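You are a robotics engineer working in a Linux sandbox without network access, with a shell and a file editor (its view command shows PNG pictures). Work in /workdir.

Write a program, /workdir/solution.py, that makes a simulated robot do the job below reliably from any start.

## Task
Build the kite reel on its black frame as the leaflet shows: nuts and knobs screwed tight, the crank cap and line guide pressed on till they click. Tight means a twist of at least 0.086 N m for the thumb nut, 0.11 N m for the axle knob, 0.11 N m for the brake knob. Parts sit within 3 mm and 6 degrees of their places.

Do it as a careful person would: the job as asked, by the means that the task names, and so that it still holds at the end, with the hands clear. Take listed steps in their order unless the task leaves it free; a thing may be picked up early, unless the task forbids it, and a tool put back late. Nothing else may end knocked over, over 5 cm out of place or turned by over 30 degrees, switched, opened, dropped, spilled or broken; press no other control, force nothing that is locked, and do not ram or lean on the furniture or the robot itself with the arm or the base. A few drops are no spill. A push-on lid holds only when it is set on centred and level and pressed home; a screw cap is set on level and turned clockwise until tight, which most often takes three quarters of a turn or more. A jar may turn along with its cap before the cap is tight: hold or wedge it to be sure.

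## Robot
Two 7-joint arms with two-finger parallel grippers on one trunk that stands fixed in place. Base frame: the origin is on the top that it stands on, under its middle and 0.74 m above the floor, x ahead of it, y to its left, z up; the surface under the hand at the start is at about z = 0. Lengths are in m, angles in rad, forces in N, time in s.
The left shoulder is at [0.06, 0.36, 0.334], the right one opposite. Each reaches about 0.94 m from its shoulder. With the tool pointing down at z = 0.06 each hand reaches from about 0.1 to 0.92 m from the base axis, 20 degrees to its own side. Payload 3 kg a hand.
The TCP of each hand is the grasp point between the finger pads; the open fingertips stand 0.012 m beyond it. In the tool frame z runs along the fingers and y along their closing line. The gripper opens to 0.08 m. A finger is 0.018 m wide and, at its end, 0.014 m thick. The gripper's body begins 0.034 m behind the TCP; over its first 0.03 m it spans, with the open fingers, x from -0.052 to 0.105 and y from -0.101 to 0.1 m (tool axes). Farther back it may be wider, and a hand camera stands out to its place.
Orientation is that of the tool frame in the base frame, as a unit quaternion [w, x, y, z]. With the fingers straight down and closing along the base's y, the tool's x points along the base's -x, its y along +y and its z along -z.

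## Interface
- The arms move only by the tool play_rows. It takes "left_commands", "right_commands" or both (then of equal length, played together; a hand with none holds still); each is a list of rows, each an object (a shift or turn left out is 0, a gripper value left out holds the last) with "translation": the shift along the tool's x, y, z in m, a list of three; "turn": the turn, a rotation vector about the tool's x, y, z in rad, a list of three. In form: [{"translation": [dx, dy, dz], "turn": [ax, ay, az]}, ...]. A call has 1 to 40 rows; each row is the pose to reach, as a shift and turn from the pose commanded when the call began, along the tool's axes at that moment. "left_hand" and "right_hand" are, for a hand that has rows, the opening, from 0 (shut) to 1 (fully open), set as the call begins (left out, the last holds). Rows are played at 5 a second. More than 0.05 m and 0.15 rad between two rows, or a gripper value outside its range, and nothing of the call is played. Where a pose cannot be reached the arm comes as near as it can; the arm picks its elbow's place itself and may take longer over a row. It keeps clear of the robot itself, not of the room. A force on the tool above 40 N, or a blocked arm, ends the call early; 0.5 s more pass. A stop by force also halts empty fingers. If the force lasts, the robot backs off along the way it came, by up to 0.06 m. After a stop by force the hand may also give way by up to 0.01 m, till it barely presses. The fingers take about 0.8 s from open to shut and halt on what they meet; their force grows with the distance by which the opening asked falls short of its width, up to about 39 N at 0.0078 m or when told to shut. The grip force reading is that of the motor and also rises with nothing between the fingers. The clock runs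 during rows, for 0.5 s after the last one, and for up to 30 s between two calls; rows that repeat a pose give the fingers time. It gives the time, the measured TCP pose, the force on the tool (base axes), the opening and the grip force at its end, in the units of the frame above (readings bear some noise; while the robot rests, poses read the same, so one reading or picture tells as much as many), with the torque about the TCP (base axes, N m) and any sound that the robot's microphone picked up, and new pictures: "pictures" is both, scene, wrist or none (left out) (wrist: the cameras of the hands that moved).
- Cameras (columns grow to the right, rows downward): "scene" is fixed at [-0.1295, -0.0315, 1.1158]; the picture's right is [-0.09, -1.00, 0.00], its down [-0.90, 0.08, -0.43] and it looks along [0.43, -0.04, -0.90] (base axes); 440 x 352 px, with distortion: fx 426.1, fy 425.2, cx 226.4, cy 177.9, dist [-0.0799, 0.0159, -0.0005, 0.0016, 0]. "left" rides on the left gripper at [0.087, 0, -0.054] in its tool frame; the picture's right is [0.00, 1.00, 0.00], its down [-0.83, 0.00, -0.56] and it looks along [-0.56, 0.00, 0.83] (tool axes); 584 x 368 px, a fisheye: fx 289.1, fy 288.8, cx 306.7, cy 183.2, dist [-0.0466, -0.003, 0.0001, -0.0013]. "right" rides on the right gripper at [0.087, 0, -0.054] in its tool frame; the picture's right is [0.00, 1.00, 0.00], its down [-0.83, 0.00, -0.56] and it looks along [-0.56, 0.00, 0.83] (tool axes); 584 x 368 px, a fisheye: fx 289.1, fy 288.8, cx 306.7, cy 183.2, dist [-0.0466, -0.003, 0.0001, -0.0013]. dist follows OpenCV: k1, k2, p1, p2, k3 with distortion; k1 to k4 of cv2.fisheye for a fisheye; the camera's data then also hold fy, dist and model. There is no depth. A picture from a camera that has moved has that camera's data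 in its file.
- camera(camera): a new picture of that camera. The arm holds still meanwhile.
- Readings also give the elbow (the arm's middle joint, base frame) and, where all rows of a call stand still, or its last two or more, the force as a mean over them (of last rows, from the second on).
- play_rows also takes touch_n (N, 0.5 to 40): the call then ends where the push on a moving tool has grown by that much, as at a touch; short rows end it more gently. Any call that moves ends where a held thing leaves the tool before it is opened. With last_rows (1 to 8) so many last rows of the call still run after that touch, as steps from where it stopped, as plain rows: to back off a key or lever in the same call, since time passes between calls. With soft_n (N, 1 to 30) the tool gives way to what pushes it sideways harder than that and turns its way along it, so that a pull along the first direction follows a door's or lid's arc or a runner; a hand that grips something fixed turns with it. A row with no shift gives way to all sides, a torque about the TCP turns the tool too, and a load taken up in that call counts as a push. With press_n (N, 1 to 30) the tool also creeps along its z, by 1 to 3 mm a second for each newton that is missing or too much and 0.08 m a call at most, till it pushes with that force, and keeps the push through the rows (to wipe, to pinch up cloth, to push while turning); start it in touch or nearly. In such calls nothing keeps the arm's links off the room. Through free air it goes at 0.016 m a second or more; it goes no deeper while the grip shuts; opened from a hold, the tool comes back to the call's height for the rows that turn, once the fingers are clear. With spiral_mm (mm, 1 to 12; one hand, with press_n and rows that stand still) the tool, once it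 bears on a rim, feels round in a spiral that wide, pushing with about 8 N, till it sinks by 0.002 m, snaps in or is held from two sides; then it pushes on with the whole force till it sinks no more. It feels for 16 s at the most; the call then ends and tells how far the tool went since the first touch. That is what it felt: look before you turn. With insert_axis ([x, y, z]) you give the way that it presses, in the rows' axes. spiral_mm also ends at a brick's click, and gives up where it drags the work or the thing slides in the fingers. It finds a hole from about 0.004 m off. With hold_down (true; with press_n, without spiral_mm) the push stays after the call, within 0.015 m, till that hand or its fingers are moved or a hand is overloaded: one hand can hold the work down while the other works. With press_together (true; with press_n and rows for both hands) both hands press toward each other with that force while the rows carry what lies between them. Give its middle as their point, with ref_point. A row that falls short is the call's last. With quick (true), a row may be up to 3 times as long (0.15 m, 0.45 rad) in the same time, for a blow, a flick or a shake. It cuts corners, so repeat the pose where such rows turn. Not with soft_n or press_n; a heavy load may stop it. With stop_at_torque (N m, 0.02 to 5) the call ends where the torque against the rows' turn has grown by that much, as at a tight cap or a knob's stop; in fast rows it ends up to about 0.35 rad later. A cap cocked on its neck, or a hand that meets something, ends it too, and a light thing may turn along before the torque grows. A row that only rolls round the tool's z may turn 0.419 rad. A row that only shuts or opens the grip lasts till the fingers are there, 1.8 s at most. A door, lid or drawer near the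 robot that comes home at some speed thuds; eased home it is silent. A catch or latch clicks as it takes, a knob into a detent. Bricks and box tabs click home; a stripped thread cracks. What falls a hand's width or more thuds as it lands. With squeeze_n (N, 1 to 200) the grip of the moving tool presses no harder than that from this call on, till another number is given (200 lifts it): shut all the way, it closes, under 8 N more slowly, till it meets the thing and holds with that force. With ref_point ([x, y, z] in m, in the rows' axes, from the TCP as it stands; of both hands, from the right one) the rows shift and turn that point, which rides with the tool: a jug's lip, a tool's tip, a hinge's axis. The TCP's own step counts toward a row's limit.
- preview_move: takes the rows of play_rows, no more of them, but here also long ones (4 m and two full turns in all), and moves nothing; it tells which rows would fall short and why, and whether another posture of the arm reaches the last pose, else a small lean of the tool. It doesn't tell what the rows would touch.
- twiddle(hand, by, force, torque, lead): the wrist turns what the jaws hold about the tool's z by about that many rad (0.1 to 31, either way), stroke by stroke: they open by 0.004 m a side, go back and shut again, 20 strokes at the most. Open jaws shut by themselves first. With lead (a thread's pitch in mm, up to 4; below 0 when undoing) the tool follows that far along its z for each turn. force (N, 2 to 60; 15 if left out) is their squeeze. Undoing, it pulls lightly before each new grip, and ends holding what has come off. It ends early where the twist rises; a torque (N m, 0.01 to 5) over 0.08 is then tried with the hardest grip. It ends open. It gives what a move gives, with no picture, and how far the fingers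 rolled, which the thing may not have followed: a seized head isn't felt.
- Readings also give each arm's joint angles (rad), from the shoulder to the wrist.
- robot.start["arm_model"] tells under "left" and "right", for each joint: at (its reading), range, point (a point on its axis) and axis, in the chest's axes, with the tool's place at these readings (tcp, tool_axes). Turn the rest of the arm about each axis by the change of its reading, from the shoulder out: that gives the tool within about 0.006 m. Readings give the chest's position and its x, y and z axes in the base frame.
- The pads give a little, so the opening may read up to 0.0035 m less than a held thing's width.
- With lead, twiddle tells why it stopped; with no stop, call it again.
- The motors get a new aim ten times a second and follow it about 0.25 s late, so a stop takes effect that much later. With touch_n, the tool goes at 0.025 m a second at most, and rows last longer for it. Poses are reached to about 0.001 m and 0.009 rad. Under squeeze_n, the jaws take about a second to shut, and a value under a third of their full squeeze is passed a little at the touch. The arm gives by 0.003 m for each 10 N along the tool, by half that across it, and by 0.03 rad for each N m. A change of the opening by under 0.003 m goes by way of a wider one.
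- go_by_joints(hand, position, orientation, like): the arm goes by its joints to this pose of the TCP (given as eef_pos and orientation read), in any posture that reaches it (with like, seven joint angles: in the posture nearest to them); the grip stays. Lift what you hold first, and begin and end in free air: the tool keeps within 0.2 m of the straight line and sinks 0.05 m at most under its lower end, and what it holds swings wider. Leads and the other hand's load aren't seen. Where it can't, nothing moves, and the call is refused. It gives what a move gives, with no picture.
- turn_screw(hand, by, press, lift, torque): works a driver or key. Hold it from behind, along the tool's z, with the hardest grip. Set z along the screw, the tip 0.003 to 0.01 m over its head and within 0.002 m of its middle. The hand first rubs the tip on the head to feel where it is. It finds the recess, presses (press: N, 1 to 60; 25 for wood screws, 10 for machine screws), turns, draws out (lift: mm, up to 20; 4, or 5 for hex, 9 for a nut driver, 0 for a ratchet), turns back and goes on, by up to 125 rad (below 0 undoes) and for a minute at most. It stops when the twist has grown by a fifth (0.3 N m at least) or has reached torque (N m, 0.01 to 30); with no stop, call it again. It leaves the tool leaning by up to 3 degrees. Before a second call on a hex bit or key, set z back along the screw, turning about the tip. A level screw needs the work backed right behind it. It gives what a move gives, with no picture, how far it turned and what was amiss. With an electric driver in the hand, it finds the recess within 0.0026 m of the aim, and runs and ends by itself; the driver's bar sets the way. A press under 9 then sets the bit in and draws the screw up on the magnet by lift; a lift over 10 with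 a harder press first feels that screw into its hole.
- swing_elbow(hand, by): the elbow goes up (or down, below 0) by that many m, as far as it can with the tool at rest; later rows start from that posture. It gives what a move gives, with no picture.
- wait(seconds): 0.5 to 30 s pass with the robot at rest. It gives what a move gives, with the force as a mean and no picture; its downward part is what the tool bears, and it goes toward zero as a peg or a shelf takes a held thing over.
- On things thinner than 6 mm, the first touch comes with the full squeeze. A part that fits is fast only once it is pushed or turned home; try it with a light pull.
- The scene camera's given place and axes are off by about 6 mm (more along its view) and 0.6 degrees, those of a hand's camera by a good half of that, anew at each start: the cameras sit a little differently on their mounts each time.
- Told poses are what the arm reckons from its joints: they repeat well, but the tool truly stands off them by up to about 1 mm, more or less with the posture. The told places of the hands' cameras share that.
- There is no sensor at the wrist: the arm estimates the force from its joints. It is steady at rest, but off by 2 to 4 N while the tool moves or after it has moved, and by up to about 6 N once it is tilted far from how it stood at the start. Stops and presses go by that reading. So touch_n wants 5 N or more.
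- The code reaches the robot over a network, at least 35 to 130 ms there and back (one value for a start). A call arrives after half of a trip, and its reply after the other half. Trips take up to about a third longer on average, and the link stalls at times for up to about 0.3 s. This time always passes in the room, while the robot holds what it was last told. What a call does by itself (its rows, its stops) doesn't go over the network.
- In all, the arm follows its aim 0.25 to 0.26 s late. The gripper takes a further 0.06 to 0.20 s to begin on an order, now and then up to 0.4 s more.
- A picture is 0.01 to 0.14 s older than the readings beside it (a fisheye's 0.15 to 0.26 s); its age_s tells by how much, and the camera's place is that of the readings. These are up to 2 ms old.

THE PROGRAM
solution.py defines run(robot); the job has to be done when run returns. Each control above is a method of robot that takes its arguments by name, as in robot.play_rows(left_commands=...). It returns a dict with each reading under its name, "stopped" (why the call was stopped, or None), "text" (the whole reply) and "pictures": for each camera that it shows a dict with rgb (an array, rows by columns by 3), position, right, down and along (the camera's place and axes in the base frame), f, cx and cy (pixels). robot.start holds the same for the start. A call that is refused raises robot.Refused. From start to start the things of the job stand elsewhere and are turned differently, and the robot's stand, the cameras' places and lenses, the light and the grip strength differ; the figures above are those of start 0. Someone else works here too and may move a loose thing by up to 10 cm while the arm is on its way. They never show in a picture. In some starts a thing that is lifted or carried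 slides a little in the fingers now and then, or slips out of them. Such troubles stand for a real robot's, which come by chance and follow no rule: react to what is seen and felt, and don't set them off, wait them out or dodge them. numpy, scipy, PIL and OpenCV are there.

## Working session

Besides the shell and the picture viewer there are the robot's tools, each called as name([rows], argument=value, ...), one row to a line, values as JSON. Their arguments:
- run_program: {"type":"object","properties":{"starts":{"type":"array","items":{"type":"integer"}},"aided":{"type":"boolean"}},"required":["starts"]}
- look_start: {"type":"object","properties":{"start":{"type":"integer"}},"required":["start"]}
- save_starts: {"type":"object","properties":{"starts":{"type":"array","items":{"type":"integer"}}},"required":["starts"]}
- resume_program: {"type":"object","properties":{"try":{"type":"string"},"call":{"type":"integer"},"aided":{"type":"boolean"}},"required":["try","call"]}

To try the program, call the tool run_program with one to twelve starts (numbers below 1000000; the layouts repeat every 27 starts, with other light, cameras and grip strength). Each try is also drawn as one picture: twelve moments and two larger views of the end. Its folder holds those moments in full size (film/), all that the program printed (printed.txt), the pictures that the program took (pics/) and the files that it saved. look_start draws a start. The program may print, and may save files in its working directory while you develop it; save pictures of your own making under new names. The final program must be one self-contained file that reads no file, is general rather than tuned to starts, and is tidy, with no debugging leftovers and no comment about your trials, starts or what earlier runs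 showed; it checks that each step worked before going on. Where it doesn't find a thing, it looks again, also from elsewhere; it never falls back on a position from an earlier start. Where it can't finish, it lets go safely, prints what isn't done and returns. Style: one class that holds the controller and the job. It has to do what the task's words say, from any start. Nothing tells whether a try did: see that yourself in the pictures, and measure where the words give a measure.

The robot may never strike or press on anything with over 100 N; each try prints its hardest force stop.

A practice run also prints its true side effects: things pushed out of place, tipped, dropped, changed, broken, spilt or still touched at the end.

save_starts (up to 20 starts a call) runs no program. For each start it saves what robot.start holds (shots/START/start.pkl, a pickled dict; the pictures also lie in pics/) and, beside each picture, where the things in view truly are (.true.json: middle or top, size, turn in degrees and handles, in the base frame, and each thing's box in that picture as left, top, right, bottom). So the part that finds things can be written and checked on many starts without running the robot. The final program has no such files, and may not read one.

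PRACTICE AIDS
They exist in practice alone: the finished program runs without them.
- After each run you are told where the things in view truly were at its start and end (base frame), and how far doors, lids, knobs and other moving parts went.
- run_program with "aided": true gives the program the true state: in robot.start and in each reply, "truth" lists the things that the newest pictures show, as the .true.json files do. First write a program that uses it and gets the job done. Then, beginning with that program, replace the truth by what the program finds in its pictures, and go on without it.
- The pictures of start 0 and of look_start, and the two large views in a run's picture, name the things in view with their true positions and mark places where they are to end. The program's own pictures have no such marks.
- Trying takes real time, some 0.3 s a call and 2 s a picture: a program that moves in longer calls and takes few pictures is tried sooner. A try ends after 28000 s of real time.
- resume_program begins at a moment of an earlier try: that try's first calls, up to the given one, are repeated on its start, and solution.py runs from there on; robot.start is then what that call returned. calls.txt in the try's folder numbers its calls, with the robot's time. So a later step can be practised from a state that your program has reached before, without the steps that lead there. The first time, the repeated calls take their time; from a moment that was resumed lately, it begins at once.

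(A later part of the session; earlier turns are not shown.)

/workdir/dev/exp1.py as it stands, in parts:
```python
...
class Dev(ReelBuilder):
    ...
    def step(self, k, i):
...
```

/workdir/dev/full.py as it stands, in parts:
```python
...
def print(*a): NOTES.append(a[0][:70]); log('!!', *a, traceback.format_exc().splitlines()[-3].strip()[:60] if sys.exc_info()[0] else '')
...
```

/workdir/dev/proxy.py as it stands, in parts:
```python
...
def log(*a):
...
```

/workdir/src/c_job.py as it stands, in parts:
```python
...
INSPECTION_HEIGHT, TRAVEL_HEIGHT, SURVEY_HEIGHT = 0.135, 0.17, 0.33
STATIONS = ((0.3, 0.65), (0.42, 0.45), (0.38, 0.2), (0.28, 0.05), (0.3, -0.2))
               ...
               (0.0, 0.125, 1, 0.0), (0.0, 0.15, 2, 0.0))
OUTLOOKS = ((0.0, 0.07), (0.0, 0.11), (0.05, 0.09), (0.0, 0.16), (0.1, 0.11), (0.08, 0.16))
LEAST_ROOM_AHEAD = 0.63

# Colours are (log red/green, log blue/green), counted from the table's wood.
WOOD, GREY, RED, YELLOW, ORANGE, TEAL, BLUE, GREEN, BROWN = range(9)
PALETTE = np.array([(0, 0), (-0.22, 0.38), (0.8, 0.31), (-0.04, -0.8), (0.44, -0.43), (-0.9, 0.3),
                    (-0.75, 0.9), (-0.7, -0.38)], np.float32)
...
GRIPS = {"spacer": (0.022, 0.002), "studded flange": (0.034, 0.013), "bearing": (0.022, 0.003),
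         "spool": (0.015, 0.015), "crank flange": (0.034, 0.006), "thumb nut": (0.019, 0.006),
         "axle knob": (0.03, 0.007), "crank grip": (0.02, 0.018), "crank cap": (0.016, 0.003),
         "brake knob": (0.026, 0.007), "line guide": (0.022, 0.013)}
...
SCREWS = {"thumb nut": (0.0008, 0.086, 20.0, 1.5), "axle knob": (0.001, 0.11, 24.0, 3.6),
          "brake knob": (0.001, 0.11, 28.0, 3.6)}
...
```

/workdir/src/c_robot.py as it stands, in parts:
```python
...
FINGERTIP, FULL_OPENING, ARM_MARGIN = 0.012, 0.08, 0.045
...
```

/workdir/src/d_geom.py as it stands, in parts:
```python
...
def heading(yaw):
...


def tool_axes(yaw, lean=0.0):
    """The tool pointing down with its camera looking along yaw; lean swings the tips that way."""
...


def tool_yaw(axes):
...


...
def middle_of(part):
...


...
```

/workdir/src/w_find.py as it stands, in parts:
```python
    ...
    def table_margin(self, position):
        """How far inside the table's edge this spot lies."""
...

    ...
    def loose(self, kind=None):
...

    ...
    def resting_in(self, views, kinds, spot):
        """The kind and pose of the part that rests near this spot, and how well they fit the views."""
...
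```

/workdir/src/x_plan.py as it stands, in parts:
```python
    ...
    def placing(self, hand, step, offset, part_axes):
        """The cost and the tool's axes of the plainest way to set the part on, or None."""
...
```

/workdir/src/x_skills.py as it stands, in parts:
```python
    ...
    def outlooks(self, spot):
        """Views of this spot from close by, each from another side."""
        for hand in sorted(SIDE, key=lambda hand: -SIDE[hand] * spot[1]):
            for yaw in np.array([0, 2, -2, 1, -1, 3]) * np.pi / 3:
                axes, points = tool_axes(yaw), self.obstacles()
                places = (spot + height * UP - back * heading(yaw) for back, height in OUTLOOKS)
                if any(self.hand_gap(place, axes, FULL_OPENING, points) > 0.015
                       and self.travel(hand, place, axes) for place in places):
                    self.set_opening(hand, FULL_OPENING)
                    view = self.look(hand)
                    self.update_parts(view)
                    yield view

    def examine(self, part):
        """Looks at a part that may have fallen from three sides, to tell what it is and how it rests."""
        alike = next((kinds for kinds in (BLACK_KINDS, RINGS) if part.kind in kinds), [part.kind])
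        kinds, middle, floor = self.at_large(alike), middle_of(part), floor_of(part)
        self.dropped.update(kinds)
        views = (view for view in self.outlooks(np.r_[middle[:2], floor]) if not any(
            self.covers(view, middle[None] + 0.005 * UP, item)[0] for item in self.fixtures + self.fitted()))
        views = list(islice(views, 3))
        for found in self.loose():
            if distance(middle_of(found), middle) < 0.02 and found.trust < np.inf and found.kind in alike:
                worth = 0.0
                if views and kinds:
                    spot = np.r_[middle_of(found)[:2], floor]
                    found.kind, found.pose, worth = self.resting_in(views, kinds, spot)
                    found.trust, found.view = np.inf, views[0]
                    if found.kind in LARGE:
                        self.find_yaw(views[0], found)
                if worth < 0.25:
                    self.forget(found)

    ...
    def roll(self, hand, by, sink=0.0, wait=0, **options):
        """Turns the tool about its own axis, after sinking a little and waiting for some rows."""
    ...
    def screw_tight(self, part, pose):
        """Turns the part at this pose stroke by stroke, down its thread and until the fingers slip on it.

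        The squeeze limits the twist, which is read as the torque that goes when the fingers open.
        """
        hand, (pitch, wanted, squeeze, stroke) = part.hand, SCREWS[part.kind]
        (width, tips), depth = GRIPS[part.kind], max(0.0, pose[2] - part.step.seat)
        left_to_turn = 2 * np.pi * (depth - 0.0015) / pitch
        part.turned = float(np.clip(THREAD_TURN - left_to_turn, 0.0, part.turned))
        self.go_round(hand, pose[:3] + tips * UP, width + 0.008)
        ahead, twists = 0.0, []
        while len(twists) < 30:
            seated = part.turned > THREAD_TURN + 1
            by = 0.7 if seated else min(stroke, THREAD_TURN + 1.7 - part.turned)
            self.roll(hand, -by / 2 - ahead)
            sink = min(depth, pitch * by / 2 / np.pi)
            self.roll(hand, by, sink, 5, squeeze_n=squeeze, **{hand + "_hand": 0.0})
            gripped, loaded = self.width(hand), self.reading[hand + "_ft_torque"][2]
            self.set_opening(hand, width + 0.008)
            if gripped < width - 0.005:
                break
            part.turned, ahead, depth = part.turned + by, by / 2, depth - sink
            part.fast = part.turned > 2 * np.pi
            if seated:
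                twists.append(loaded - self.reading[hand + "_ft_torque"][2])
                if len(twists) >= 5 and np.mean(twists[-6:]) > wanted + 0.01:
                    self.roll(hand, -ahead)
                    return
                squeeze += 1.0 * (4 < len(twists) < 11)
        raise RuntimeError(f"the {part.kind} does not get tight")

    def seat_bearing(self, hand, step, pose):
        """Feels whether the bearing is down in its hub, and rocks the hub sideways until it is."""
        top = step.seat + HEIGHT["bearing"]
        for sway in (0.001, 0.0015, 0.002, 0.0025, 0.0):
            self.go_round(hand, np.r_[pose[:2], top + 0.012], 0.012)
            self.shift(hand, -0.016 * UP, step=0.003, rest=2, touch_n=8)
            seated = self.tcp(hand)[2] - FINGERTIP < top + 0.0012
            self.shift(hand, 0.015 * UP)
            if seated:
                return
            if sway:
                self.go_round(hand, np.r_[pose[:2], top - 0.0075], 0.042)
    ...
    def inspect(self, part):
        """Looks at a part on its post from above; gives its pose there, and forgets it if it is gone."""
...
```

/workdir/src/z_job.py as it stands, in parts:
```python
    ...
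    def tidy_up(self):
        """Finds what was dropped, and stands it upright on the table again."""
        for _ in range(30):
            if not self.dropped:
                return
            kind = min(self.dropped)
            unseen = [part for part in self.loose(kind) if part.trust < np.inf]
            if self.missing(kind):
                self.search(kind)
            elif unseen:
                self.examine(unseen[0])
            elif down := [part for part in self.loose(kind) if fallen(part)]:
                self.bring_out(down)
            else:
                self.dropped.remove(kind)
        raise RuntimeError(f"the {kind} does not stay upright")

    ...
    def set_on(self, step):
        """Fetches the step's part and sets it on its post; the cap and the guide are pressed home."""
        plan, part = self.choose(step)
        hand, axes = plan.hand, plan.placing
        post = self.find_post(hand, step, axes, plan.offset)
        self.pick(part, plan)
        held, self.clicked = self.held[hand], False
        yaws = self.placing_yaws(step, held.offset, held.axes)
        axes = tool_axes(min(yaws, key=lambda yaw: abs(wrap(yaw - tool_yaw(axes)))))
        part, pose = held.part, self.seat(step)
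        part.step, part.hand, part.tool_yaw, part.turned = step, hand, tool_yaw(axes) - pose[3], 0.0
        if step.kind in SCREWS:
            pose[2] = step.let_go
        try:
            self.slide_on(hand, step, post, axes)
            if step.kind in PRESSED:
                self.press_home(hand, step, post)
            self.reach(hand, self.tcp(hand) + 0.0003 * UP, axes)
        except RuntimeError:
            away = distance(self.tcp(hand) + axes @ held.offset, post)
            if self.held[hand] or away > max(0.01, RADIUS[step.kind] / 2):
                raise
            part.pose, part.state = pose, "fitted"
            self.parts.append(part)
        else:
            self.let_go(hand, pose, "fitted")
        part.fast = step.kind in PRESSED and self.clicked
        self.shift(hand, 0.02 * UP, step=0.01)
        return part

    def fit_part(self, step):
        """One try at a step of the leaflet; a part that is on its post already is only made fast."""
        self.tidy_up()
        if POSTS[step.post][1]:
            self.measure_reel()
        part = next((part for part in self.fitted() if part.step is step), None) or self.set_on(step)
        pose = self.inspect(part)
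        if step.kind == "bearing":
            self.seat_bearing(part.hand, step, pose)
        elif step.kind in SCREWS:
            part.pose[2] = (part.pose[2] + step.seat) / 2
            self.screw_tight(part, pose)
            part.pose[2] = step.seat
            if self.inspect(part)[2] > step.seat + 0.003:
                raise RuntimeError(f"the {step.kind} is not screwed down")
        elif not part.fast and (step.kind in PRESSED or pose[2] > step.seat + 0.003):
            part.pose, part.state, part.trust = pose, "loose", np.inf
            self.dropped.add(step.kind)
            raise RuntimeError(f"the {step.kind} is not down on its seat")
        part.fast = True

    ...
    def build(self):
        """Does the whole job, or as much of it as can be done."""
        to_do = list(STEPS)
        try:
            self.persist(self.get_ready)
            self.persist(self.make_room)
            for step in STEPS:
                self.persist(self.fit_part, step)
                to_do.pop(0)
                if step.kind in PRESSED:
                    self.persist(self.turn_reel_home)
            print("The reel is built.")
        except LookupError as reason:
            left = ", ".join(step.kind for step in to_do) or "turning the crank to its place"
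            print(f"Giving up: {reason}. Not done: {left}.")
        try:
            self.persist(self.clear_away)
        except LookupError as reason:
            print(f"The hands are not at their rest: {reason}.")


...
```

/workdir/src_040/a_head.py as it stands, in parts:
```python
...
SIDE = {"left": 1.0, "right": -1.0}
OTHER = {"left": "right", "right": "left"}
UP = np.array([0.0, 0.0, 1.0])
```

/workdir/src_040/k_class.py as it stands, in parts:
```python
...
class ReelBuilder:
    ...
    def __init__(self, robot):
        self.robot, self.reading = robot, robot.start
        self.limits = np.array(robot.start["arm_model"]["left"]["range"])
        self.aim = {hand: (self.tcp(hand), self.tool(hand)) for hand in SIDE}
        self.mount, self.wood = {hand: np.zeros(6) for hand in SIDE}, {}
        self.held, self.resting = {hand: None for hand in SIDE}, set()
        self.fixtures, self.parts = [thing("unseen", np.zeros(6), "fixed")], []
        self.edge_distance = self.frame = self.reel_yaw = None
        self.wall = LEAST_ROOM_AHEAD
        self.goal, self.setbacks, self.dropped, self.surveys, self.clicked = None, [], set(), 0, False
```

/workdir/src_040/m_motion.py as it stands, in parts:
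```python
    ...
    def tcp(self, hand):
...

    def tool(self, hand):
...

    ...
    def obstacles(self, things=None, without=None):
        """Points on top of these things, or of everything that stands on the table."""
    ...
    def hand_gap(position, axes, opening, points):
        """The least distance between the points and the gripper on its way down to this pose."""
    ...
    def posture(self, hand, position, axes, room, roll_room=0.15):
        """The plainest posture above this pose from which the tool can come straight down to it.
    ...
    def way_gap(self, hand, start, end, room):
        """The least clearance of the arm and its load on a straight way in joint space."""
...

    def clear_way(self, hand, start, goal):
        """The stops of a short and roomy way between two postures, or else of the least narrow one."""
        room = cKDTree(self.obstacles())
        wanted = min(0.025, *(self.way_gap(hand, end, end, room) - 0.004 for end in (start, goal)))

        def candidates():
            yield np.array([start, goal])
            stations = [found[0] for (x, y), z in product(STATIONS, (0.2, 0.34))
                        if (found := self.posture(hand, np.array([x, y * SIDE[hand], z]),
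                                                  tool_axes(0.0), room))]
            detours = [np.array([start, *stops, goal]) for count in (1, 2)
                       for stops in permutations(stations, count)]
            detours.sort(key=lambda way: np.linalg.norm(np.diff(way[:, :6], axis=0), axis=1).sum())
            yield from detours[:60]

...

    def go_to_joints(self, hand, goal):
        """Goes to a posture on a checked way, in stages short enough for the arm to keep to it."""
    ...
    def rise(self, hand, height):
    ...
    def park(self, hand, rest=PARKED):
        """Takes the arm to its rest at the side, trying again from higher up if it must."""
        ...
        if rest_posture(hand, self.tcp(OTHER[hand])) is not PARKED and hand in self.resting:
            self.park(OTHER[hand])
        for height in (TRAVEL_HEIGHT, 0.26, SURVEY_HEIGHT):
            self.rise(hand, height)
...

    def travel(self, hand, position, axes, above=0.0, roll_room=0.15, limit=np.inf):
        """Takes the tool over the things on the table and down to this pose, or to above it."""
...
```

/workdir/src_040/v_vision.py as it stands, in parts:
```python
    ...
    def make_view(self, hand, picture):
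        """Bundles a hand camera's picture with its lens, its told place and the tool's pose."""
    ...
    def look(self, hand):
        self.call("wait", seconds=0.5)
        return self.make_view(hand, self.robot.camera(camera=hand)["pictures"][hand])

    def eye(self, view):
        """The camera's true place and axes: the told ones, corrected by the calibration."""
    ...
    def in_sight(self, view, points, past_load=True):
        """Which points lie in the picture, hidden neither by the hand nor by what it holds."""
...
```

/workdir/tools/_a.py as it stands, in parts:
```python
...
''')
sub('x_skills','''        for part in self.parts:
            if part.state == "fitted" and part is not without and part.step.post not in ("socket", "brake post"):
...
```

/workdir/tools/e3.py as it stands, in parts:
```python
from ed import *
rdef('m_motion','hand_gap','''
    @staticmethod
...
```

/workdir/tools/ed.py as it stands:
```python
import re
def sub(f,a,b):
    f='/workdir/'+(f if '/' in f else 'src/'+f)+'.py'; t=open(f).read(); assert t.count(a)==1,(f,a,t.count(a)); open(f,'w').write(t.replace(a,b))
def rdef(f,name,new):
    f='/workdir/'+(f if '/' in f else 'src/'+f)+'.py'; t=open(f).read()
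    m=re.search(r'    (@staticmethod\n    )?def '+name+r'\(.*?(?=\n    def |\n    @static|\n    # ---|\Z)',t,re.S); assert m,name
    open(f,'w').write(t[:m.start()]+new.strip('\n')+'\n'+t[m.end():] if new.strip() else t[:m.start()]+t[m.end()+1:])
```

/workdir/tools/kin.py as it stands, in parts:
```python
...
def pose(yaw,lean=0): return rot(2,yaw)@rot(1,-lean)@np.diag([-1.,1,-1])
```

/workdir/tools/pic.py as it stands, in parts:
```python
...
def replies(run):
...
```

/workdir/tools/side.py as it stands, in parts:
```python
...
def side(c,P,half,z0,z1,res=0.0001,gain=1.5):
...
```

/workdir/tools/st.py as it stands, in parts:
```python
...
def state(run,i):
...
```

```bash
cd /workdir/tools && cat > _d.py <<'E'
import numpy as np, pickle, sys, glob, collections
from pic import replies
from scipy.spatial.transform import Rotation as R
np.set_printoptions(precision=3,suppress=True,linewidth=200)
for run in sys.argv[1:]:
    rs=[x for x in replies(run) if isinstance(x[3],dict) and 'left_eef_pos' in x[3]]
    groups=[]; last=-9
    for i,(n,name,k,r) in enumerate(rs[:-1]):
        for h in('left','right'):
            if k.get('squeeze_n') and h+'_commands' in k and abs(k[h+'_commands'][-1].get('turn',[0,0,0])[2]-.7)<1e-6:
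                yaw=lambda r:(lambda a:np.arctan2(a[1,0],a[0,0]))(R.from_quat(np.roll(r[h+'_orientation'],-1)).as_matrix())
                r2=rs[i+1][3]; r0=rs[i-1][3]
                w=lambda a:(a+np.pi)%(2*np.pi)-np.pi
                if n-last>4: groups.append([h,n,r[h+'_grip_width'],r[h+'_joint angles'],[]])
                groups[-1][-1].append((r[h+'_ft_torque'][2]-r2[h+'_ft_torque'][2], w(yaw(r0)-yaw(r))-.7, w(yaw(r)-yaw(r2)), r[h+'_finger_force'],r[h+'_ft_torque'][2])); last=n
    for h,n,w,q,g in groups: print(run[4:],h[0],n,w,len(g),np.mean(g,0),np.array(q).round(1))
E
OMP_NUM_THREADS=1 python3 _d.py 040_start156 040_start87 040_start155 040_start145 040_start90 040_start99 $(cd ../runs; ls -d 038* 034* 033*) 2>&1 | cut -c1-150
```

```text
start156 l 1090 0.018 5 [ 0.182 -0.001 -0.001 22.08   0.26 ] [ 0.9  0.1  0.   2.8 -0.   0.3  0.3]
start156 l 1264 0.0184 10 [ 0.102  0.002  0.004 21.91   0.205] [ 1.   0.2 -0.1  2.5  0.1  0.4 -0.9]
start156 r 1469 0.018 5 [ 0.132  0.004 -0.002 22.02   0.188] [ 0.9  0.4 -0.   2.3  0.   0.5  0.7]
start156 r 1593 0.0287 30 [ 0.011  0.006 -0.001 21.87   0.072] [ 1.   0.3  0.   2.4 -0.   0.4 -0.2]
start156 r 1706 0.0286 30 [ 0.023  0.009 -0.001 21.973  0.059] [ 1.   0.3 -0.   2.5 -0.   0.4 -0.2]
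start156 r 1819 0.0286 30 [-0.001  0.008 -0.001 22.01   0.057] [ 1.   0.3 -0.   2.5  0.   0.4 -0.3]
start156 r 1926 0.0286 30 [ 0.008  0.007 -0.001 21.95   0.017] [ 1.   0.3  0.   2.5 -0.   0.4 -0.2]
start156 r 2039 0.0286 16 [ 0.007 -0.025 -0.001 21.994  0.014] [ 1.   0.3 -0.   2.5  0.   0.4 -0.3]
start156 r 2105 0.0287 30 [ 0.013  0.008 -0.001 21.837  0.04 ] [ 1.   0.3  0.   2.5 -0.   0.4 -0.2]
start156 r 2218 0.0286 30 [ 0.04   0.009 -0.001 21.947  0.071] [ 0.9  0.3  0.   2.5 -0.   0.4 -0.2]
start156 r 2331 0.0286 30 [ 0.011  0.008 -0.001 22.01   0.03 ] [ 1.   0.3 -0.   2.5  0.   0.4 -0.3]
start156 r 2444 0.0287 30 [ 0.003  0.007 -0.002 21.837  0.03 ] [ 1.   0.3 -0.   2.5  0.   0.4 -0.3]
start156 r 2557 0.0287 30 [-0.001  0.007 -0.001 21.927  0.044] [ 1.   0.3 -0.   2.5  0.   0.4 -0.3]
start87 l 1147 0.0183 6 [ 0.098  0.003  0.003 19.433 -0.005] [ 0.8  0.3  0.2  2.5 -0.2  0.4  0.5]
start87 l 1452 0.0183 5 [ 0.138  0.007 -0.001 17.66   0.014] [ 0.9  0.4  0.1  2.3 -0.1  0.5 -0.7]
start87 l 1637 0.0182 6 [ 0.102  0.004  0.004 18.383 -0.05 ] [ 0.8  0.3  0.1  2.4 -0.   0.4 -2. ]
start87 r 1759 0.0293 10 [ 0.104  0.006 -0.001 22.87   0.128] [ 0.4  0.1  0.4  2.7 -0.1  0.3 -0.3]
start87 l 2076 0.0227 5 [ 0.184  0.004  0.002 23.1    0.052] [ 1.   0.5  0.1  2.1 -0.1  0.6 -0.8]
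start155 l 722 0.0178 12 [ 0.065  0.005  0.001 19.925  0.078] [ 1.   0.5  0.1  2.2 -0.1  0.5  0.5]
start155 l 925 0.0182 9 [ 0.094  0.003 -0.001 18.589  0.124] [ 1.   0.6  0.1  1.9 -0.1  0.6 -0.6]
start155 l 1151 0.0182 5 [ 0.128  0.004  0.002 16.06   0.036] [ 0.9  0.5  0.1  2.1 -0.1  0.6 -1.9]
start155 l 1279 0.029 8 [ 0.111  0.007 -0.001 23.85   0.03 ] [ 1.   0.5  0.1  2.1 -0.1  0.6 -0.8]
start155 r 1676 0.0227 5 [ 0.218  0.002  0.003 27.14   0.232] [ 0.6 -0.1 -0.3  3.  -0.1  0.2 -0.8]
start145 l 809 0.0181 5 [ 0.194  0.002 -0.001 18.4    0.244] [ 1.1  0.3  0.1  2.4 -0.1  0.4  0.6]
start145 r 979 0.0185 5 [ 0.136  0.     0.005 19.6    0.206] [ 1.7 -0.1 -1.1  3.  -0.3  0.2 -0.4]
start145 l 1306 0.0184 8 [ 0.075  0.005  0.001 20.125  0.154] [ 0.8  0.4  0.2  2.3 -0.2  0.5 -1.9]
start145 l 1486 0.0292 24 [ 0.083  0.005 -0.    25.258  0.122] [ 1.   0.3  0.1  2.3 -0.1  0.5 -0.7]
start145 l 1907 0.0226 10 [ 0.097  0.006  0.001 24.06   0.158] [ 1.1  0.5  0.1  2.  -0.1  0.6 -0.7]
start90 r 748 0.0186 5 [ 0.132  0.001  0.004 18.32  -0.062] [ 1.1  0.5  0.1  2.1 -0.1  0.5 -1.3]
start90 l 924 0.0183 5 [ 0.098  0.007 -0.    17.96   0.094] [ 0.5  0.1  0.3  2.8 -0.1  0.3 -1.2]
start90 r 1104 0.018 6 [ 0.105  0.005 -0.001 18.733 -0.107] [ 1.1  0.5 -0.1  2.   0.1  0.6  0.9]
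start90 l 1229 0.0293 5 [ 0.12   0.002  0.003 22.92   0.014] [ 0.3 -0.   0.3  2.9  0.   0.3 -1.2]
start90 l 1563 0.0232 6 [ 0.155  0.004  0.003 22.867  0.15 ] [ 0.8  0.2  0.   2.7 -0.   0.3 -0.5]
start99 r 940 0.018 13 [ 0.075  0.005  0.    20.538 -0.006] [ 1.2  0.1  0.1  2.8 -0.   0.3 -1.2]
start99 l 1144 0.0185 5 [ 0.128  0.004  0.001 18.1    0.254] [ 0.2  0.4  0.9  2.5 -0.7  0.5 -0.2]
start99 r 1348 0.0185 5 [ 0.134  0.005  0.    18.18   0.062] [ 1.   0.2  0.   2.6 -0.   0.3  0.9]
start99 r 1502 0.0287 5 [ 0.222 -0.001  0.009 22.92   0.116] [ 0.7  0.1  0.4  2.8 -0.1  0.3 -0.1]
start99 l 1809 0.0231 5 [ 0.186  0.005  0.003 26.94   0.272] [ 1.1  0.3  0.1  2.4 -0.1  0.4 -1.1]
start101 l 767 0.0178 30 [ 0.041  0.006 -0.    20.38   0.064] [ 1.   0.5  0.1  2.2 -0.1  0.5  0.5]
start101 l 882 0.0182 26 [ 0.061  0.006  0.001 20.965  0.095] [ 1.   0.4  0.1  2.2 -0.1  0.5  0.4]
start101 l 1184 0.018 13 [ 0.072  0.006 -0.    20.169  0.058] [ 1.   0.6  0.1  1.9 -0.1  0.6 -0.7]
start101 r 1415 0.0182 11 [ 0.083  0.006  0.001 20.009 -0.015] [ 0.6  0.1 -0.   2.8 -0.   0.3  0.5]
start101 l 1557 0.0292 22 [ 0.087  0.004 -0.    25.873 -0.01 ] [ 1.   0.5  0.1  2.1 -0.1  0.6 -0.8]
start101 r 1999 0.0226 5 [ 0.206  0.002  0.002 24.04   0.198] [ 1.  -0.1 -0.7  3.  -0.3  0.2 -1.2]
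start56 l 825 0.0183 7 [ 0.103  0.003  0.002 22.043  0.139] [ 0.9  0.5  0.2  2.2 -0.2  0.5  0.5]
start56 l 1007 0.0183 5 [ 0.178  0.007 -0.002 21.92   0.162] [ 1.   0.6  0.1  1.9 -0.1  0.6 -0.6]
start56 r 1175 0.0183 5 [ 0.098  0.007 -0.    21.98   0.208] [ 0.6  0.1 -0.   2.8 -0.   0.3  0.4]
start56 r 1304 0.0295 5 [ 0.218  0.003  0.005 21.68   0.292] [ 0.4 -0.   0.3  2.9  0.   0.3 -0.1]
start56 r 1611 0.0232 5 [ 0.182  0.004  0.004 21.78   0.236] [ 0.9 -0.1 -0.6  3.  -0.3  0.2 -0.6]
start68 r 1212 0.0184 5 [ 0.126  0.003  0.002 19.08   0.174] [ 1.3  0.5 -0.   2.   0.   0.6 -1.2]
start68 r 1394 0.0185 5 [ 0.172  0.003 -0.001 20.32   0.176] [ 1.2  0.4 -0.1  2.2  0.1  0.5 -0.2]
start68 r 1574 0.0184 5 [ 0.13   0.002  0.    20.34   0.128] [ 1.2  0.6 -0.   1.9  0.   0.6  1. ]
start68 r 1738 0.0286 5 [ 0.166 -0.002  0.005 21.2    0.188] [ 1.2  0.5 -0.   2.1  0.   0.6 -0.1]
start68 l 2051 0.0227 15 [ 0.065  0.002  0.002 26.4   -0.039] [ 0.4  0.   0.5  2.9 -0.1  0.2 -0.5]
start76 r 752 0.0179 11 [ 0.067  0.004  0.001 20.2    0.135] [ 1.1  0.5  0.   2.2 -0.   0.5 -1.3]
start76 l 954 0.0183 5 [ 0.164  0.006  0.001 19.08   0.188] [ 0.6  0.1  0.2  2.8 -0.1  0.3 -1. ]
start80 r 833 0.0184 5 [ 0.182  0.001  0.002 22.1    0.304] [ 1.3  0.7 -0.1  1.8  0.1  0.7 -1.3]
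start80 r 1003 0.0184 5 [ 0.186  0.002  0.001 21.94   0.266] [ 1.1  0.6  0.   1.9 -0.   0.6 -0.2]
start80 l 1184 0.0184 5 [ 0.172  0.004 -0.001 21.74   0.074] [0.1 0.  0.2 2.9 0.  0.2 0.4]
start80 r 1412 0.0292 20 [ 0.078  0.003  0.    22.005  0.212] [ 1.1  0.6  0.   1.8 -0.   0.7 -0.6]
start80 r 1888 0.023 5 [ 0.14   0.005  0.002 21.8    0.236] [ 1.1  0.5 -0.1  2.1  0.   0.6 -0.2]
start91 l 822 0.0182 6 [ 0.1    0.003  0.004 17.4    0.045] [ 1.   0.3  0.1  2.4 -0.1  0.4  0.6]
start91 l 1003 0.0182 5 [ 0.164  0.002  0.001 18.18   0.06 ] [ 1.   0.5  0.2  2.2 -0.1  0.5 -0.5]
start91 r 1185 0.0186 5 [ 0.178  0.002 -0.002 18.64   0.202] [ 0.7  0.1  0.1  2.8 -0.1  0.2  0.7]
start91 r 1405 0.0293 5 [ 0.206  0.003  0.003 25.92   0.23 ] [ 0.5 -0.1  0.4  2.9  0.1  0.3  0.1]
start91 l 1759 0.0224 5 [ 0.146  0.004  0.003 25.96   0.02 ] [ 1.1  0.5  0.1  2.  -0.1  0.6 -0.7]
start100 l 774 0.0181 5 [ 0.12   0.005 -0.    21.04   0.19 ] [ 0.6  0.2  0.3  2.6 -0.2  0.3  0.4]
start100 l 2723 0.0182 5 [ 0.136  0.005  0.001 20.9    0.272] [ 0.9  0.3  0.   2.4 -0.   0.4 -0.8]
start100 r 2927 0.0182 5 [ 0.138  0.005 -0.    20.78   0.21 ] [ 0.8  0.3  0.1  2.4 -0.1  0.4  0.6]
start100 l 3062 0.0286 8 [ 0.116  0.003  0.001 20.863  0.233] [ 0.8  0.2  0.1  2.5 -0.1  0.4 -0.9]
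start100 r 3422 0.0229 5 [ 0.148  0.001  0.003 20.96   0.182] [ 0.7  0.1  0.1  2.8 -0.   0.3  0.1]
start103 l 1226 0.018 13 [ 0.078  0.004  0.004 19.246  0.115] [-0.7 -0.2  1.6  2.9  0.7  0.3 -0.5]
start103 r 1425 0.0185 5 [ 0.132  0.002  0.    20.72  -0.042] [ 1.1  0.4 -0.1  2.2  0.1  0.5 -0.4]
start103 r 1693 0.0182 5 [ 0.17   0.002 -0.001 18.46   0.062] [ 1.   0.6  0.   2.  -0.   0.6  0.7]
start103 l 1824 0.029 16 [ 0.092  0.004  0.    23.525  0.172] [ 0.4 -0.   0.3  2.9  0.   0.3 -1.3]
start103 r 2196 0.023 5 [ 0.194 -0.     0.006 28.72   0.022] [ 1.1  0.3 -0.1  2.4  0.1  0.4 -0.3]
start106 l 843 0.018 5 [ 0.18   0.002  0.    19.62   0.072] [ 0.8  0.3  0.2  2.5 -0.1  0.4  0.5]
start106 l 1044 0.0182 7 [ 0.109  0.005  0.002 19.029 -0.041] [ 0.9  0.4  0.2  2.3 -0.1  0.5 -0.7]
start106 l 1262 0.018 5 [ 0.244  0.002 -0.001 18.72   0.006] [ 0.7  0.4  0.2  2.4 -0.2  0.4 -1.9]
start106 l 1322 0.0177 5 [ 0.12  -0.001 -0.001 18.9    0.032] [ 0.8  0.4  0.1  2.4 -0.1  0.4 -2.1]
start106 l 1456 0.0293 5 [ 0.128  0.003  0.006 24.18   0.03 ] [ 0.8  0.3  0.2  2.4 -0.1  0.5 -1.4]
start106 l 1768 0.0227 5 [ 0.226  0.003  0.005 24.04   0.132] [ 0.9  0.5  0.1  2.1 -0.1  0.6 -0.8]
start86 r 822 0.0183 10 [ 0.097  0.003  0.003 21.54   0.142] [ 1.2  0.7  0.1  1.8 -0.1  0.7 -1.2]
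start86 r 1015 0.018 7 [ 0.104  0.003  0.002 17.857  0.16 ] [ 1.2  0.6 -0.   1.9  0.   0.6 -0.3]
start86 l 1208 0.018 5 [ 0.122  0.006  0.001 18.5    0.194] [-1.3 -0.   1.6  3.   0.1  0.2  0.4]
start86 r 1353 0.0288 15 [ 0.109  0.004  0.003 23.047  0.149] [ 1.1  0.6  0.   1.8 -0.   0.7 -0.6]
start86 l 1681 0.0228 7 [ 0.126  0.001  0.003 24.929  0.099] [ 0.3  0.   0.4  2.9 -0.1  0.2 -0.7]
start94 l 680 0.0184 5 [ 0.152  0.001  0.004 19.     0.22 ] [ 1.1  0.4  0.   2.2 -0.   0.5  0.4]
start94 l 849 0.0183 5 [ 0.166  0.002 -0.001 18.66   0.252] [ 1.   0.6  0.1  1.9 -0.1  0.6 -0.6]
start94 r 1026 0.0181 14 [ 0.081  0.005  0.001 20.186  0.127] [ 0.6  0.1 -0.   2.8 -0.   0.3  0.4]
start94 r 1178 0.0293 5 [ 0.146  0.003  0.001 20.5    0.186] [ 0.4 -0.   0.3  2.9  0.   0.3 -0.1]
start94 l 1547 0.0228 30 [ 0.067  0.005  0.001 31.443  0.214] [ 1.   0.7  0.2  1.7 -0.2  0.7 -1.2]
start94 l 1660 0.0228 23 [ 0.094  0.006 -0.    30.922  0.24 ] [ 1.   0.7  0.1  1.7 -0.1  0.7 -1.2]
```

```bash
cd /workdir/runs && python3 - <<'E'
import re,glob
for f in sorted(glob.glob('03[1-8]_*/log.txt')+glob.glob('040_*/log.txt')):
    t=open(f).read(); out=[]
    for k in('axle knob','brake knob'):
        m=re.findall(r'fitted '+k+r' .*?\(\[.*?\], \[(.*?),.*?\], (.*?), (\d+)\)',t)
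        if m: out.append(k[:2]+' '+' '.join(f'{float(a)*1000:.0f}/{float(b):.0f}' for a,b,c in m[:4]))
    if out: print(f[:12],' | '.join(out))
E
```

```text
031_start108 ax 84/-91 78/-92 | br 72/-17 66/-17
031_start118 ax 84/-167 78/-168
032_start67/ ax 84/-120 | br 72/-128
033_start101 ax 84/-75 78/-75 | br 72/75 66/59
033_start56/ ax 84/-143 78/-143 | br 72/89 66/69
033_start68/ ax 84/-90 78/-90 | br 72/-36 66/-36
033_start80/ ax 84/75 78/75 | br 72/-146 66/-146
033_start91/ ax 84/133 78/132 | br 72/-5 66/-5
034_start100 ax 84/104 78/85 | br 72/74 66/58
034_start103 ax 84/168 78/168 | br 72/-22 66/-22
034_start106 ax 84/12 78/12 | br 72/94 66/94
034_start86/ ax 84/-131 78/-132 | br 72/-115 66/-116
034_start94/ ax 84/-47 78/-47 | br 72/-104 66/-103 66/-103
040_start145 ax 84/-135 78/-135 | br 72/-4 66/-5
040_start155 ax 84/-75 78/-75 | br 72/21 66/6
040_start156 ax 84/106 78/113 78/113 78/113
040_start87/ ax 84/134 78/134 | br 72/-154 66/-154
040_start90/ ax 84/-135 78/-135 | br 72/127 66/126
040_start99/ ax 84/-58 78/-58 | br 72/-82 66/-82
```

```bash
cd /workdir/runs && for d in 040_* 038_*; do echo $d $(stat -c '%y' $d/state0.pkl 2>/dev/null | cut -c12-19) $(stat -c '%y' $d/log.txt | cut -c12-19) $(tail -1 $d/printed.txt | grep -o ' r[0-9]*' | head -1); done; cd ../tools; cat st.py | head -30; nproc
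```

```text
040_start136 08:51:37 09:23:58 r2210
040_start145 08:51:51 09:40:26 r3199
040_start146 08:52:10 11:06:13 r8327
040_start155 08:51:25 09:35:15 r2885
040_start156 08:52:36 09:55:42 r4085
040_start87 08:52:26 09:42:08 r3296
040_start90 08:52:01 09:28:51 r2476
040_start99 08:54:40 09:36:50 r2958
038_start136 08:35:23 r241
038_start141 08:36:17 r299
038_start142 08:34:32 r209
038_start146 08:34:59 r235
038_start148 08:34:31 r207
038_start153 08:36:38 r316
038_start87 08:37:00 r335
038_start99 08:36:19 r314
from off import *
def state(run,i):
    first,n,d=pickle.load(open(f'/workdir/runs/{run}/state{i}.pkl','rb'))
    b=None
    for k,name,a,r in replies(run):
        if r=='refused': continue
        if name=='start':
            s=r if 'arm_model' in r else dict(r,arm_model=pickle.load(open('/workdir/shots/0/start.pkl','rb'))['arm_model'])
            b=ReelBuilder(SimpleNamespace(start=s))
        if k>n: break
        if 'left_eef_pos' in r: b.reading=r
    b.__dict__.update(d); b.setbacks=[]
    for p in b.parts:
        if hasattr(p,'step'): p.step=STEPS[p.step]
    return b
2
```

```bash
cd /workdir/tools && cat > _e.py <<'E'
from st import *
import time
b=state('040_start146',2)
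print(b.wall,[(p.kind,p.pose[:2]) for p in b.loose()])
for s in [(0.3, 0.65), (0.42, 0.45), (0.38, 0.2), (0.28, 0.05), (0.3, -0.2),(0.3,-.65)]: print(s,b.table_margin(np.array([*s,0])))
pts=b.obstacles(); room=cKDTree(pts)
for spot in ([0.196,-0.442,0],[0.19,-0.36,0],[0.06,-0.21,0],[0.084,0.076,0],[0.1,-0.5,0],[0.02,0.52,0],[0.12,0.0,0],[0.0,-0.15,0]):
    spot=np.array(spot); out=[]
    for back,h in ((0.0, 0.07), (0.0, 0.11), (0.05, 0.09), (0.0, 0.16), (0.1, 0.11), (0.08, 0.16),(0.13,0.16),(0.17,0.2),(0.12,0.24),(0.2,0.26)):
        n=0
        for hand in SIDE:
            for yaw in np.array([0, 2, -2, 1, -1, 3]) * np.pi / 3:
                axes=tool_axes(yaw); place=spot+h*UP-back*heading(yaw)
                n+=bool(b.hand_gap(place,axes,.08,pts)>.015 and b.posture(hand,place,axes,room))
        out.append(n)
    print(spot,out)
E
time OMP_NUM_THREADS=1 python3 _e.py; grep -n "def in_sight" -A16 ../src/v_vision.py
```

```text
0.7780000000000008 [('crank cap', array([0.07, 0.22])), ('spool', array([0.44, 0.38])), ('crank grip', array([ 0.13, -0.09])), ('bearing', array([0.08, 0.08])), ('thumb nut', array([ 0.06, -0.24])), ('thumb nut', array([ 0.26, -0.31])), ('axle knob', array([ 0.28, -0.43])), ('bearing', array([ 0.19, -0.44])), ('crank flange', array([ 0.4 , -0.36])), ('brake knob', array([ 0.22, -0.5 ])), ('thumb nut', array([ 0.41, -0.18])), ('line guide', array([0.44, 0.04]))]
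(0.3, 0.65) 0.0
(0.42, 0.45) 0.14400000000000002
(0.38, 0.2) 0.384
(0.28, 0.05) 0.352
(0.3, -0.2) 0.372
(0.3, -0.65) 0.06
[ 0.2  -0.44  0.  ] [0, 0, 0, 0, 0, 0, 1, 3, 2, 4]
[ 0.19 -0.36  0.  ] [0, 0, 1, 0, 2, 2, 2, 3, 2, 5]
[ 0.06 -0.21  0.  ] [0, 0, 2, 0, 1, 2, 2, 4, 1, 4]
[0.08 0.08 0.  ] [1, 2, 3, 5, 6, 6, 5, 4, 4, 8]
[ 0.1 -0.5  0. ] [0, 0, 0, 0, 0, 0, 0, 2, 0, 3]
[0.02 0.52 0.  ] [0, 0, 0, 0, 0, 0, 0, 2, 1, 3]
[0.12 0.   0.  ] [0, 10, 6, 12, 5, 6, 6, 6, 8, 4]
[ 0.   -0.15  0.  ] [6, 6, 1, 6, 1, 1, 1, 3, 2, 6]
56:    def in_sight(self, view, points, past_load=True):
57-        """Which points lie in the picture, hidden neither by the hand nor by what it holds."""
58-        pixels = self.project(view, points)
59-        rows, columns = view.image.shape[:2]
60-        seen = ((pixels > 3) & (pixels < [columns - 4, rows - 4])).all(-1)
61-        seen &= np.linalg.norm((pixels - view.middle) / view.focus, axis=-1) < LENS_CIRCLE
62-        place = self.eye(view)[0]
63-        gripper = hand_solids(view.opening)[:-1] + [0, 0, 0.001, 0.001, 0, 0.001]
64-        seen &= ~hidden((points - view.tcp) @ view.tool, (place - view.tcp) @ view.tool, gripper)
65-        if view.held and past_load:
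66-            origin, axes = view.tcp + view.tool @ view.held.offset, view.tool @ view.held.axes
67-            seen &= ~hidden((points - origin) @ axes, (place - origin) @ axes,
68-                            grown(SHAPES[view.held.part.kind], 0.002))
69-        return seen
70-
71-    # ---------------------------------------------------------------- fitting shapes to edges
72-
real	0m14.225s
user	0m13.352s
sys	0m0.723s
```

```bash
cd /workdir/tools && cat > _f.py <<'E'
from ed import *
sub('c_job','''OUTLOOKS = ((0.0, 0.07), (0.0, 0.11), (0.05, 0.09), (0.0, 0.16), (0.1, 0.11), (0.08, 0.16))
LEAST_ROOM_AHEAD = 0.63''','''OUTLOOKS = ((0.0, 0.07), (0.0, 0.11), (0.05, 0.09), (0.0, 0.16), (0.1, 0.11), (0.08, 0.16))
FAR_OUTLOOKS = ((0.13, 0.16), (0.17, 0.2), (0.2, 0.26))
LEAST_ROOM_AHEAD = 0.63

# After so many seconds the job is given up.
PATIENCE = 6000''')
sub('x_skills','''        """Views of this spot from close by, each from another side."""
        for hand in sorted(SIDE, key=lambda hand: -SIDE[hand] * spot[1]):
            for yaw in np.array([0, 2, -2, 1, -1, 3]) * np.pi / 3:
                axes, points = tool_axes(yaw), self.obstacles()
                places = (spot + height * UP - back * heading(yaw) for back, height in OUTLOOKS)
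''','''        """Views of this spot, each from another side and from as close by as the arms can get."""
        hands = sorted(SIDE, key=lambda hand: -SIDE[hand] * spot[1])
        for ranges, hand in product((OUTLOOKS, FAR_OUTLOOKS), hands):
            for yaw in np.array([0, 2, -2, 1, -1, 3]) * np.pi / 3:
                axes, points = tool_axes(yaw), self.obstacles()
                places = (spot + height * UP - back * heading(yaw) for back, height in ranges)
''')
sub('x_skills','''                worth = 0.0
                if views and kinds:
                    spot = np.r_[middle_of(found)[:2], floor]
                    found.kind, found.pose, worth = self.resting_in(views, kinds, spot)
                    found.trust, found.view = np.inf, views[0]
''','''                found.trust, worth = np.inf, found.worth * bool(kinds)
                if views and kinds:
                    spot, found.view = np.r_[middle_of(found)[:2], floor], views[0]
                    found.kind, found.pose, worth = self.resting_in(views, kinds, spot)
''')
# loads stay over the table
sub('m_motion','''        wanted = min(0.025, *(self.way_gap(hand, end, end, room) - 0.004 for end in (start, goal)))

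        def candidates():
            yield np.array([start, goal])
            stations = [found[0] for (x, y), z in product(STATIONS, (0.2, 0.34))
                        if (found := self.posture(hand, np.array([x, y * SIDE[hand], z]),
                                                  tool_axes(0.0), room))]
''','''        wanted = min(0.025, *(self.way_gap(hand, end, end, room) - 0.004 for end in (start, goal)))

        def candidates():
            yield np.array([start, goal])
            stations = self.stations(hand)
''')
sub('m_motion','''    def clear_way(self, hand, start, goal):''','''    def stations(self, hand):
        """The postures at which a way may stop; a load is kept well inside the table's edge."""
        room = cKDTree(self.obstacles())
        places = [np.array([x, y * SIDE[hand], z]) for z, (x, y) in product((0.2, 0.34), STATIONS)]
        return [found[0] for place in places if (not self.held[hand] or self.table_margin(place) > 0.1)
                and (found := self.posture(hand, place, tool_axes(0.0), room))]

    def clear_way(self, hand, start, goal):''')
sub('m_motion','''            self.park(OTHER[hand])
        for height''','''            self.withdraw(OTHER[hand])
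        for height''')
sub('m_motion','''    def travel(self, hand,''','''    def withdraw(self, hand):
        """Takes the hand away from the other arm; with a load it stays over the table."""
        self.rise(hand, TRAVEL_HEIGHT)
        if not (self.held[hand] and any(self.go_to_joints(hand, stop) for stop in self.stations(hand)[:2])):
            self.park(hand)

    def travel(self, hand,''')
# screws
sub('x_skills','''        The squeeze limits the twist, which is read as the torque that goes when the fingers open.
        """
        hand, (pitch, wanted, squeeze, stroke) = part.hand, SCREWS[part.kind]
''','''        The squeeze limits the twist, which is read as the torque that goes when the fingers open.
        Tells whether the twist that was read is high enough.
        """
        hand, (pitch, wanted, squeeze, stroke) = part.hand, SCREWS[part.kind]
''')
sub('x_skills','''        while len(twists) < 30:''','''        while len(twists) < 20:''')
sub('x_skills','''            if gripped < width - 0.005:
                break
''','''            if gripped < width - 0.005:
                raise RuntimeError(f"the fingers did not close on the {part.kind}")
''')
sub('x_skills','''                    self.roll(hand, -ahead)
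                    return
                squeeze += 1.0 * (4 < len(twists) < 11)
        raise RuntimeError(f"the {part.kind} does not get tight")
''','''                    break
                squeeze += 1.0 * (4 < len(twists) < 11)
        self.roll(hand, -ahead)
        return np.mean(twists[-6:]) > wanted + 0.01

    def change_hands(self, part):
        """Leaves a screw to the other hand, or to the same one from a new side."""
        self.setbacks.append((part.hand, self.tcp(part.hand), self.tool(part.hand)))
        self.rise(part.hand, TRAVEL_HEIGHT)
        for hand in (OTHER[part.hand], part.hand):
            if found := self.placing(hand, part.step, (GRIPS[part.kind][1] + FINGERTIP) * UP, np.eye(3)):
                part.hand, part.tool_yaw = hand, tool_yaw(found[1]) - self.seat(part.step)[3]
                return
''')
sub('z_job','''            part.pose[2] = (part.pose[2] + step.seat) / 2
            self.screw_tight(part, pose)
            part.pose[2] = step.seat
            if self.inspect(part)[2] > step.seat + 0.003:
                raise RuntimeError(f"the {step.kind} is not screwed down")
''','''            self.screw_home(part, pose)
''')
sub('z_job','''    def fit_part(self, step):''','''    def screw_home(self, part, pose):
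        """Screws the part down; one that does not feel tight in three tries is noted as doubtful."""
        seat = part.step.seat
        part.pose[2] = (part.pose[2] + seat) / 2
        tight = self.screw_tight(part, pose)
        part.pose[2], part.tightenings = seat, part.tightenings + 1
        if not tight and part.tightenings < 3:
            self.change_hands(part)
            raise RuntimeError(f"the {part.kind} does not feel tight")
        if self.inspect(part)[2] > seat + 0.003:
            raise RuntimeError(f"the {part.kind} is not screwed down")
        if not tight:
            self.doubtful.append(part.kind)

    def fit_part(self, step):''')
sub('z_job','''        part.step, part.hand, part.tool_yaw, part.turned = step, hand, tool_yaw(axes) - pose[3], 0.0
        if step.kind in SCREWS:
            pose[2] = step.let_go
''','''        part.step, part.hand, part.tool_yaw = step, hand, tool_yaw(axes) - pose[3]
        if step.kind in SCREWS:
            pose[2], part.turned, part.tightenings = step.let_go, 0.0, 0
''')
sub('z_job','''            print("The reel is built.")
''','''            print("The reel is built.")
            for kind in self.doubtful:
                print(f"Not made sure: the {kind} is down, but did not feel tight.")
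''')
sub('k_class','''        self.goal, self.setbacks, self.dropped, self.surveys, self.clicked = None, [], set(), 0, False
''','''        self.goal, self.setbacks, self.dropped, self.doubtful = None, [], set(), []
        self.surveys, self.clicked = 0, False
''')
sub('z_job','''        for _ in range(30):
            if not self.dropped:
''','''        for _ in range(30):
            if self.reading["time"] > PATIENCE:
                raise LookupError("the job takes too long")
            if not self.dropped:
''')
E
python3 _f.py; grep -n "def thing" -A5 ../src/*.py; grep -n "\.worth\|worth=" ../src/*.py | cut -c1-150; grep -n "\.turned\b" ../src/*.py | cut -c1-140
```

```text
../src/d_geom.py:184:def thing(kind, pose, state, **more):
../src/d_geom.py-185-    return SimpleNamespace(kind=kind, pose=pose, state=state, **more)
../src/d_geom.py-186-
../src/d_geom.py-187-
../src/d_geom.py-188-def distance(first, second):
../src/d_geom.py-189-    """The distance between two places or poses as seen from above."""
../src/w_find.py:110:                       key=lambda guess: guess.worth)
../src/w_find.py:117:            if (part.worth > (0.68 if colour == GREY else 0.55) and self.table_margin(part.pose) > 0.01
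../src/w_find.py:119:                part.trust, part.view = (part.worth - 0.4) / away, view
../src/w_find.py:226:        spot, best = middle + share * (place - middle) * [1, 1, 0], thing(kind, None, "loose", worth=-1.0)
../src/w_find.py:233:            part.worth = ((shape & blob).sum() / ((shape | blob) & clear).sum()
../src/w_find.py:235:            best = max(best, part, key=lambda guess: guess.worth)
../src/x_skills.py:131:                found.trust, worth = np.inf, found.worth * bool(kinds)
../src/z_job.py:81:            if part.worth > 0.4:
../src/z_job.py:91:                self.parts.append(max(found, key=lambda part: part.worth))
../src/z_job.py:102:                 for part, other in combinations(level, 2) if part.worth + other.worth > 1.2]
../src/x_skills.py:341:        part.turned = float(np.clip(THREAD_TURN - left_to_turn, 0.0, part.turned))
../src/x_skills.py:345:            seated = part.turned > THREAD_TURN + 1
../src/x_skills.py:346:            by = 0.7 if seated else min(stroke, THREAD_TURN + 1.7 - part.turned)
../src/x_skills.py:354:            part.turned, ahead, depth = part.turned + by, by / 2, depth - sink
../src/x_skills.py:355:            part.fast = part.turned > 2 * np.pi
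../src/z_job.py:187:            pose[2], part.turned, part.tightenings = step.let_go, 0.0, 0
```

```bash
cd /workdir/tools && python3 - <<'E'
from ed import *
sub('z_job','''        seat = part.step.seat
        part.pose[2] = (part.pose[2] + seat) / 2
        tight = self.screw_tight(part, pose)
        part.pose[2], part.tightenings = seat, part.tightenings + 1
        if not tight and part.tightenings < 3:
            self.change_hands(part)
            raise RuntimeError(f"the {part.kind} does not feel tight")
        if self.inspect(part)[2] > seat + 0.003:
''','''        part.pose[2] = (part.pose[2] + part.step.seat) / 2
        tight = self.screw_tight(part, pose)
        part.tightenings += 1
        if not tight and part.tightenings < 3:
            self.change_hands(part)
            raise RuntimeError(f"the {part.kind} does not feel tight")
        part.pose[2] = part.step.seat
        if self.inspect(part)[2] > part.step.seat + 0.003:
''')
E
cat > _g.py <<'E'
from st import *
import itertools
b=state('040_start146',2)
V=[]
for n,name,a,r in replies('040_start146'):
    if n>900: break
    if r=='refused': continue
    if 'left_eef_pos' in r: b.reading=r
    if name=='camera' and n>457 and a['camera']=='right':
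        v=b.make_view('right',r['pictures']['right']); v.n=n; V.append(v)
b.dropped={'bearing','thumb nut','axle knob','brake knob'}
for p in b.loose():
    if p.pose[1]<-.2 and p.kind in b.dropped:
        W=sorted([v for v in V if b.in_sight(v,p.pose[None,:3]+.005*UP)[0]],key=lambda v:np.linalg.norm(v.place-p.pose[:3]))
        for vs in (W[:3],W[3:5],W[5:6]):
            if vs:
                k,pose,w=b.resting_in(vs,[p.kind],p.pose[:3]*[1,1,0])
                print(p.kind,p.pose[:2]*1000,[round(float(np.linalg.norm(v.place-p.pose[:3])),2) for v in vs],pose[:3]*1000,np.degrees(pose[3:]).round(),round(w,2))
E
time OMP_NUM_THREADS=1 python3 _g.py
```

```text
thumb nut [  62.96 -238.63] [0.36, 0.36, 0.36] [  57.42 -239.33    9.6 ] [84. 90.  0.] 0.78
thumb nut [  62.96 -238.63] [0.36, 0.36] [  61.94 -240.29    0.  ] [-0.  0.  0.] 0.85
thumb nut [  62.96 -238.63] [0.39] [  56.81 -244.24    9.6 ] [127.  90.   0.] 0.89
thumb nut [ 260.45 -310.74] [0.22, 0.22, 0.22] [ 261.16 -310.01    0.  ] [-0.  0.  0.] 0.84
thumb nut [ 260.45 -310.74] [0.22, 0.22] [ 261.25 -309.96    0.  ] [0. 0. 0.] 0.83
thumb nut [ 260.45 -310.74] [0.23] [ 261.36 -310.      0.  ] [0. 0. 0.] 0.83
axle knob [ 282.85 -426.33] [0.25, 0.25, 0.25] [ 282.61 -426.31    0.  ] [-0.  0.  0.] 0.82
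axle knob [ 282.85 -426.33] [0.25, 0.31] [ 283.66 -427.53    0.  ] [-0.  0.  0.] 0.81
axle knob [ 282.85 -426.33] [0.31] [ 285.41 -426.53    0.  ] [0. 0. 0.] 0.86
bearing [ 193.22 -442.72] [0.29, 0.29, 0.29] [ 194.27 -443.24    0.  ] [0. 0. 0.] 0.66
bearing [ 193.22 -442.72] [0.29, 0.43] [ 195.59 -444.1     0.  ] [0. 0. 0.] 0.7
bearing [ 193.22 -442.72] [0.43] [ 197.86 -439.57   10.9 ] [149.  90.   0.] 0.51
brake knob [ 220.66 -500.75] [0.24, 0.24, 0.24] [ 218.72 -498.72    0.  ] [-0.  0.  0.] 0.73
brake knob [ 220.66 -500.75] [0.24, 0.43] [ 220.17 -500.08    0.  ] [-0.  0.  0.] 0.7
brake knob [ 220.66 -500.75] [0.43] [ 219.75 -500.86    0.  ] [0. 0. 0.] 0.79
real	0m29.781s
user	0m29.129s
sys	0m0.527s
```

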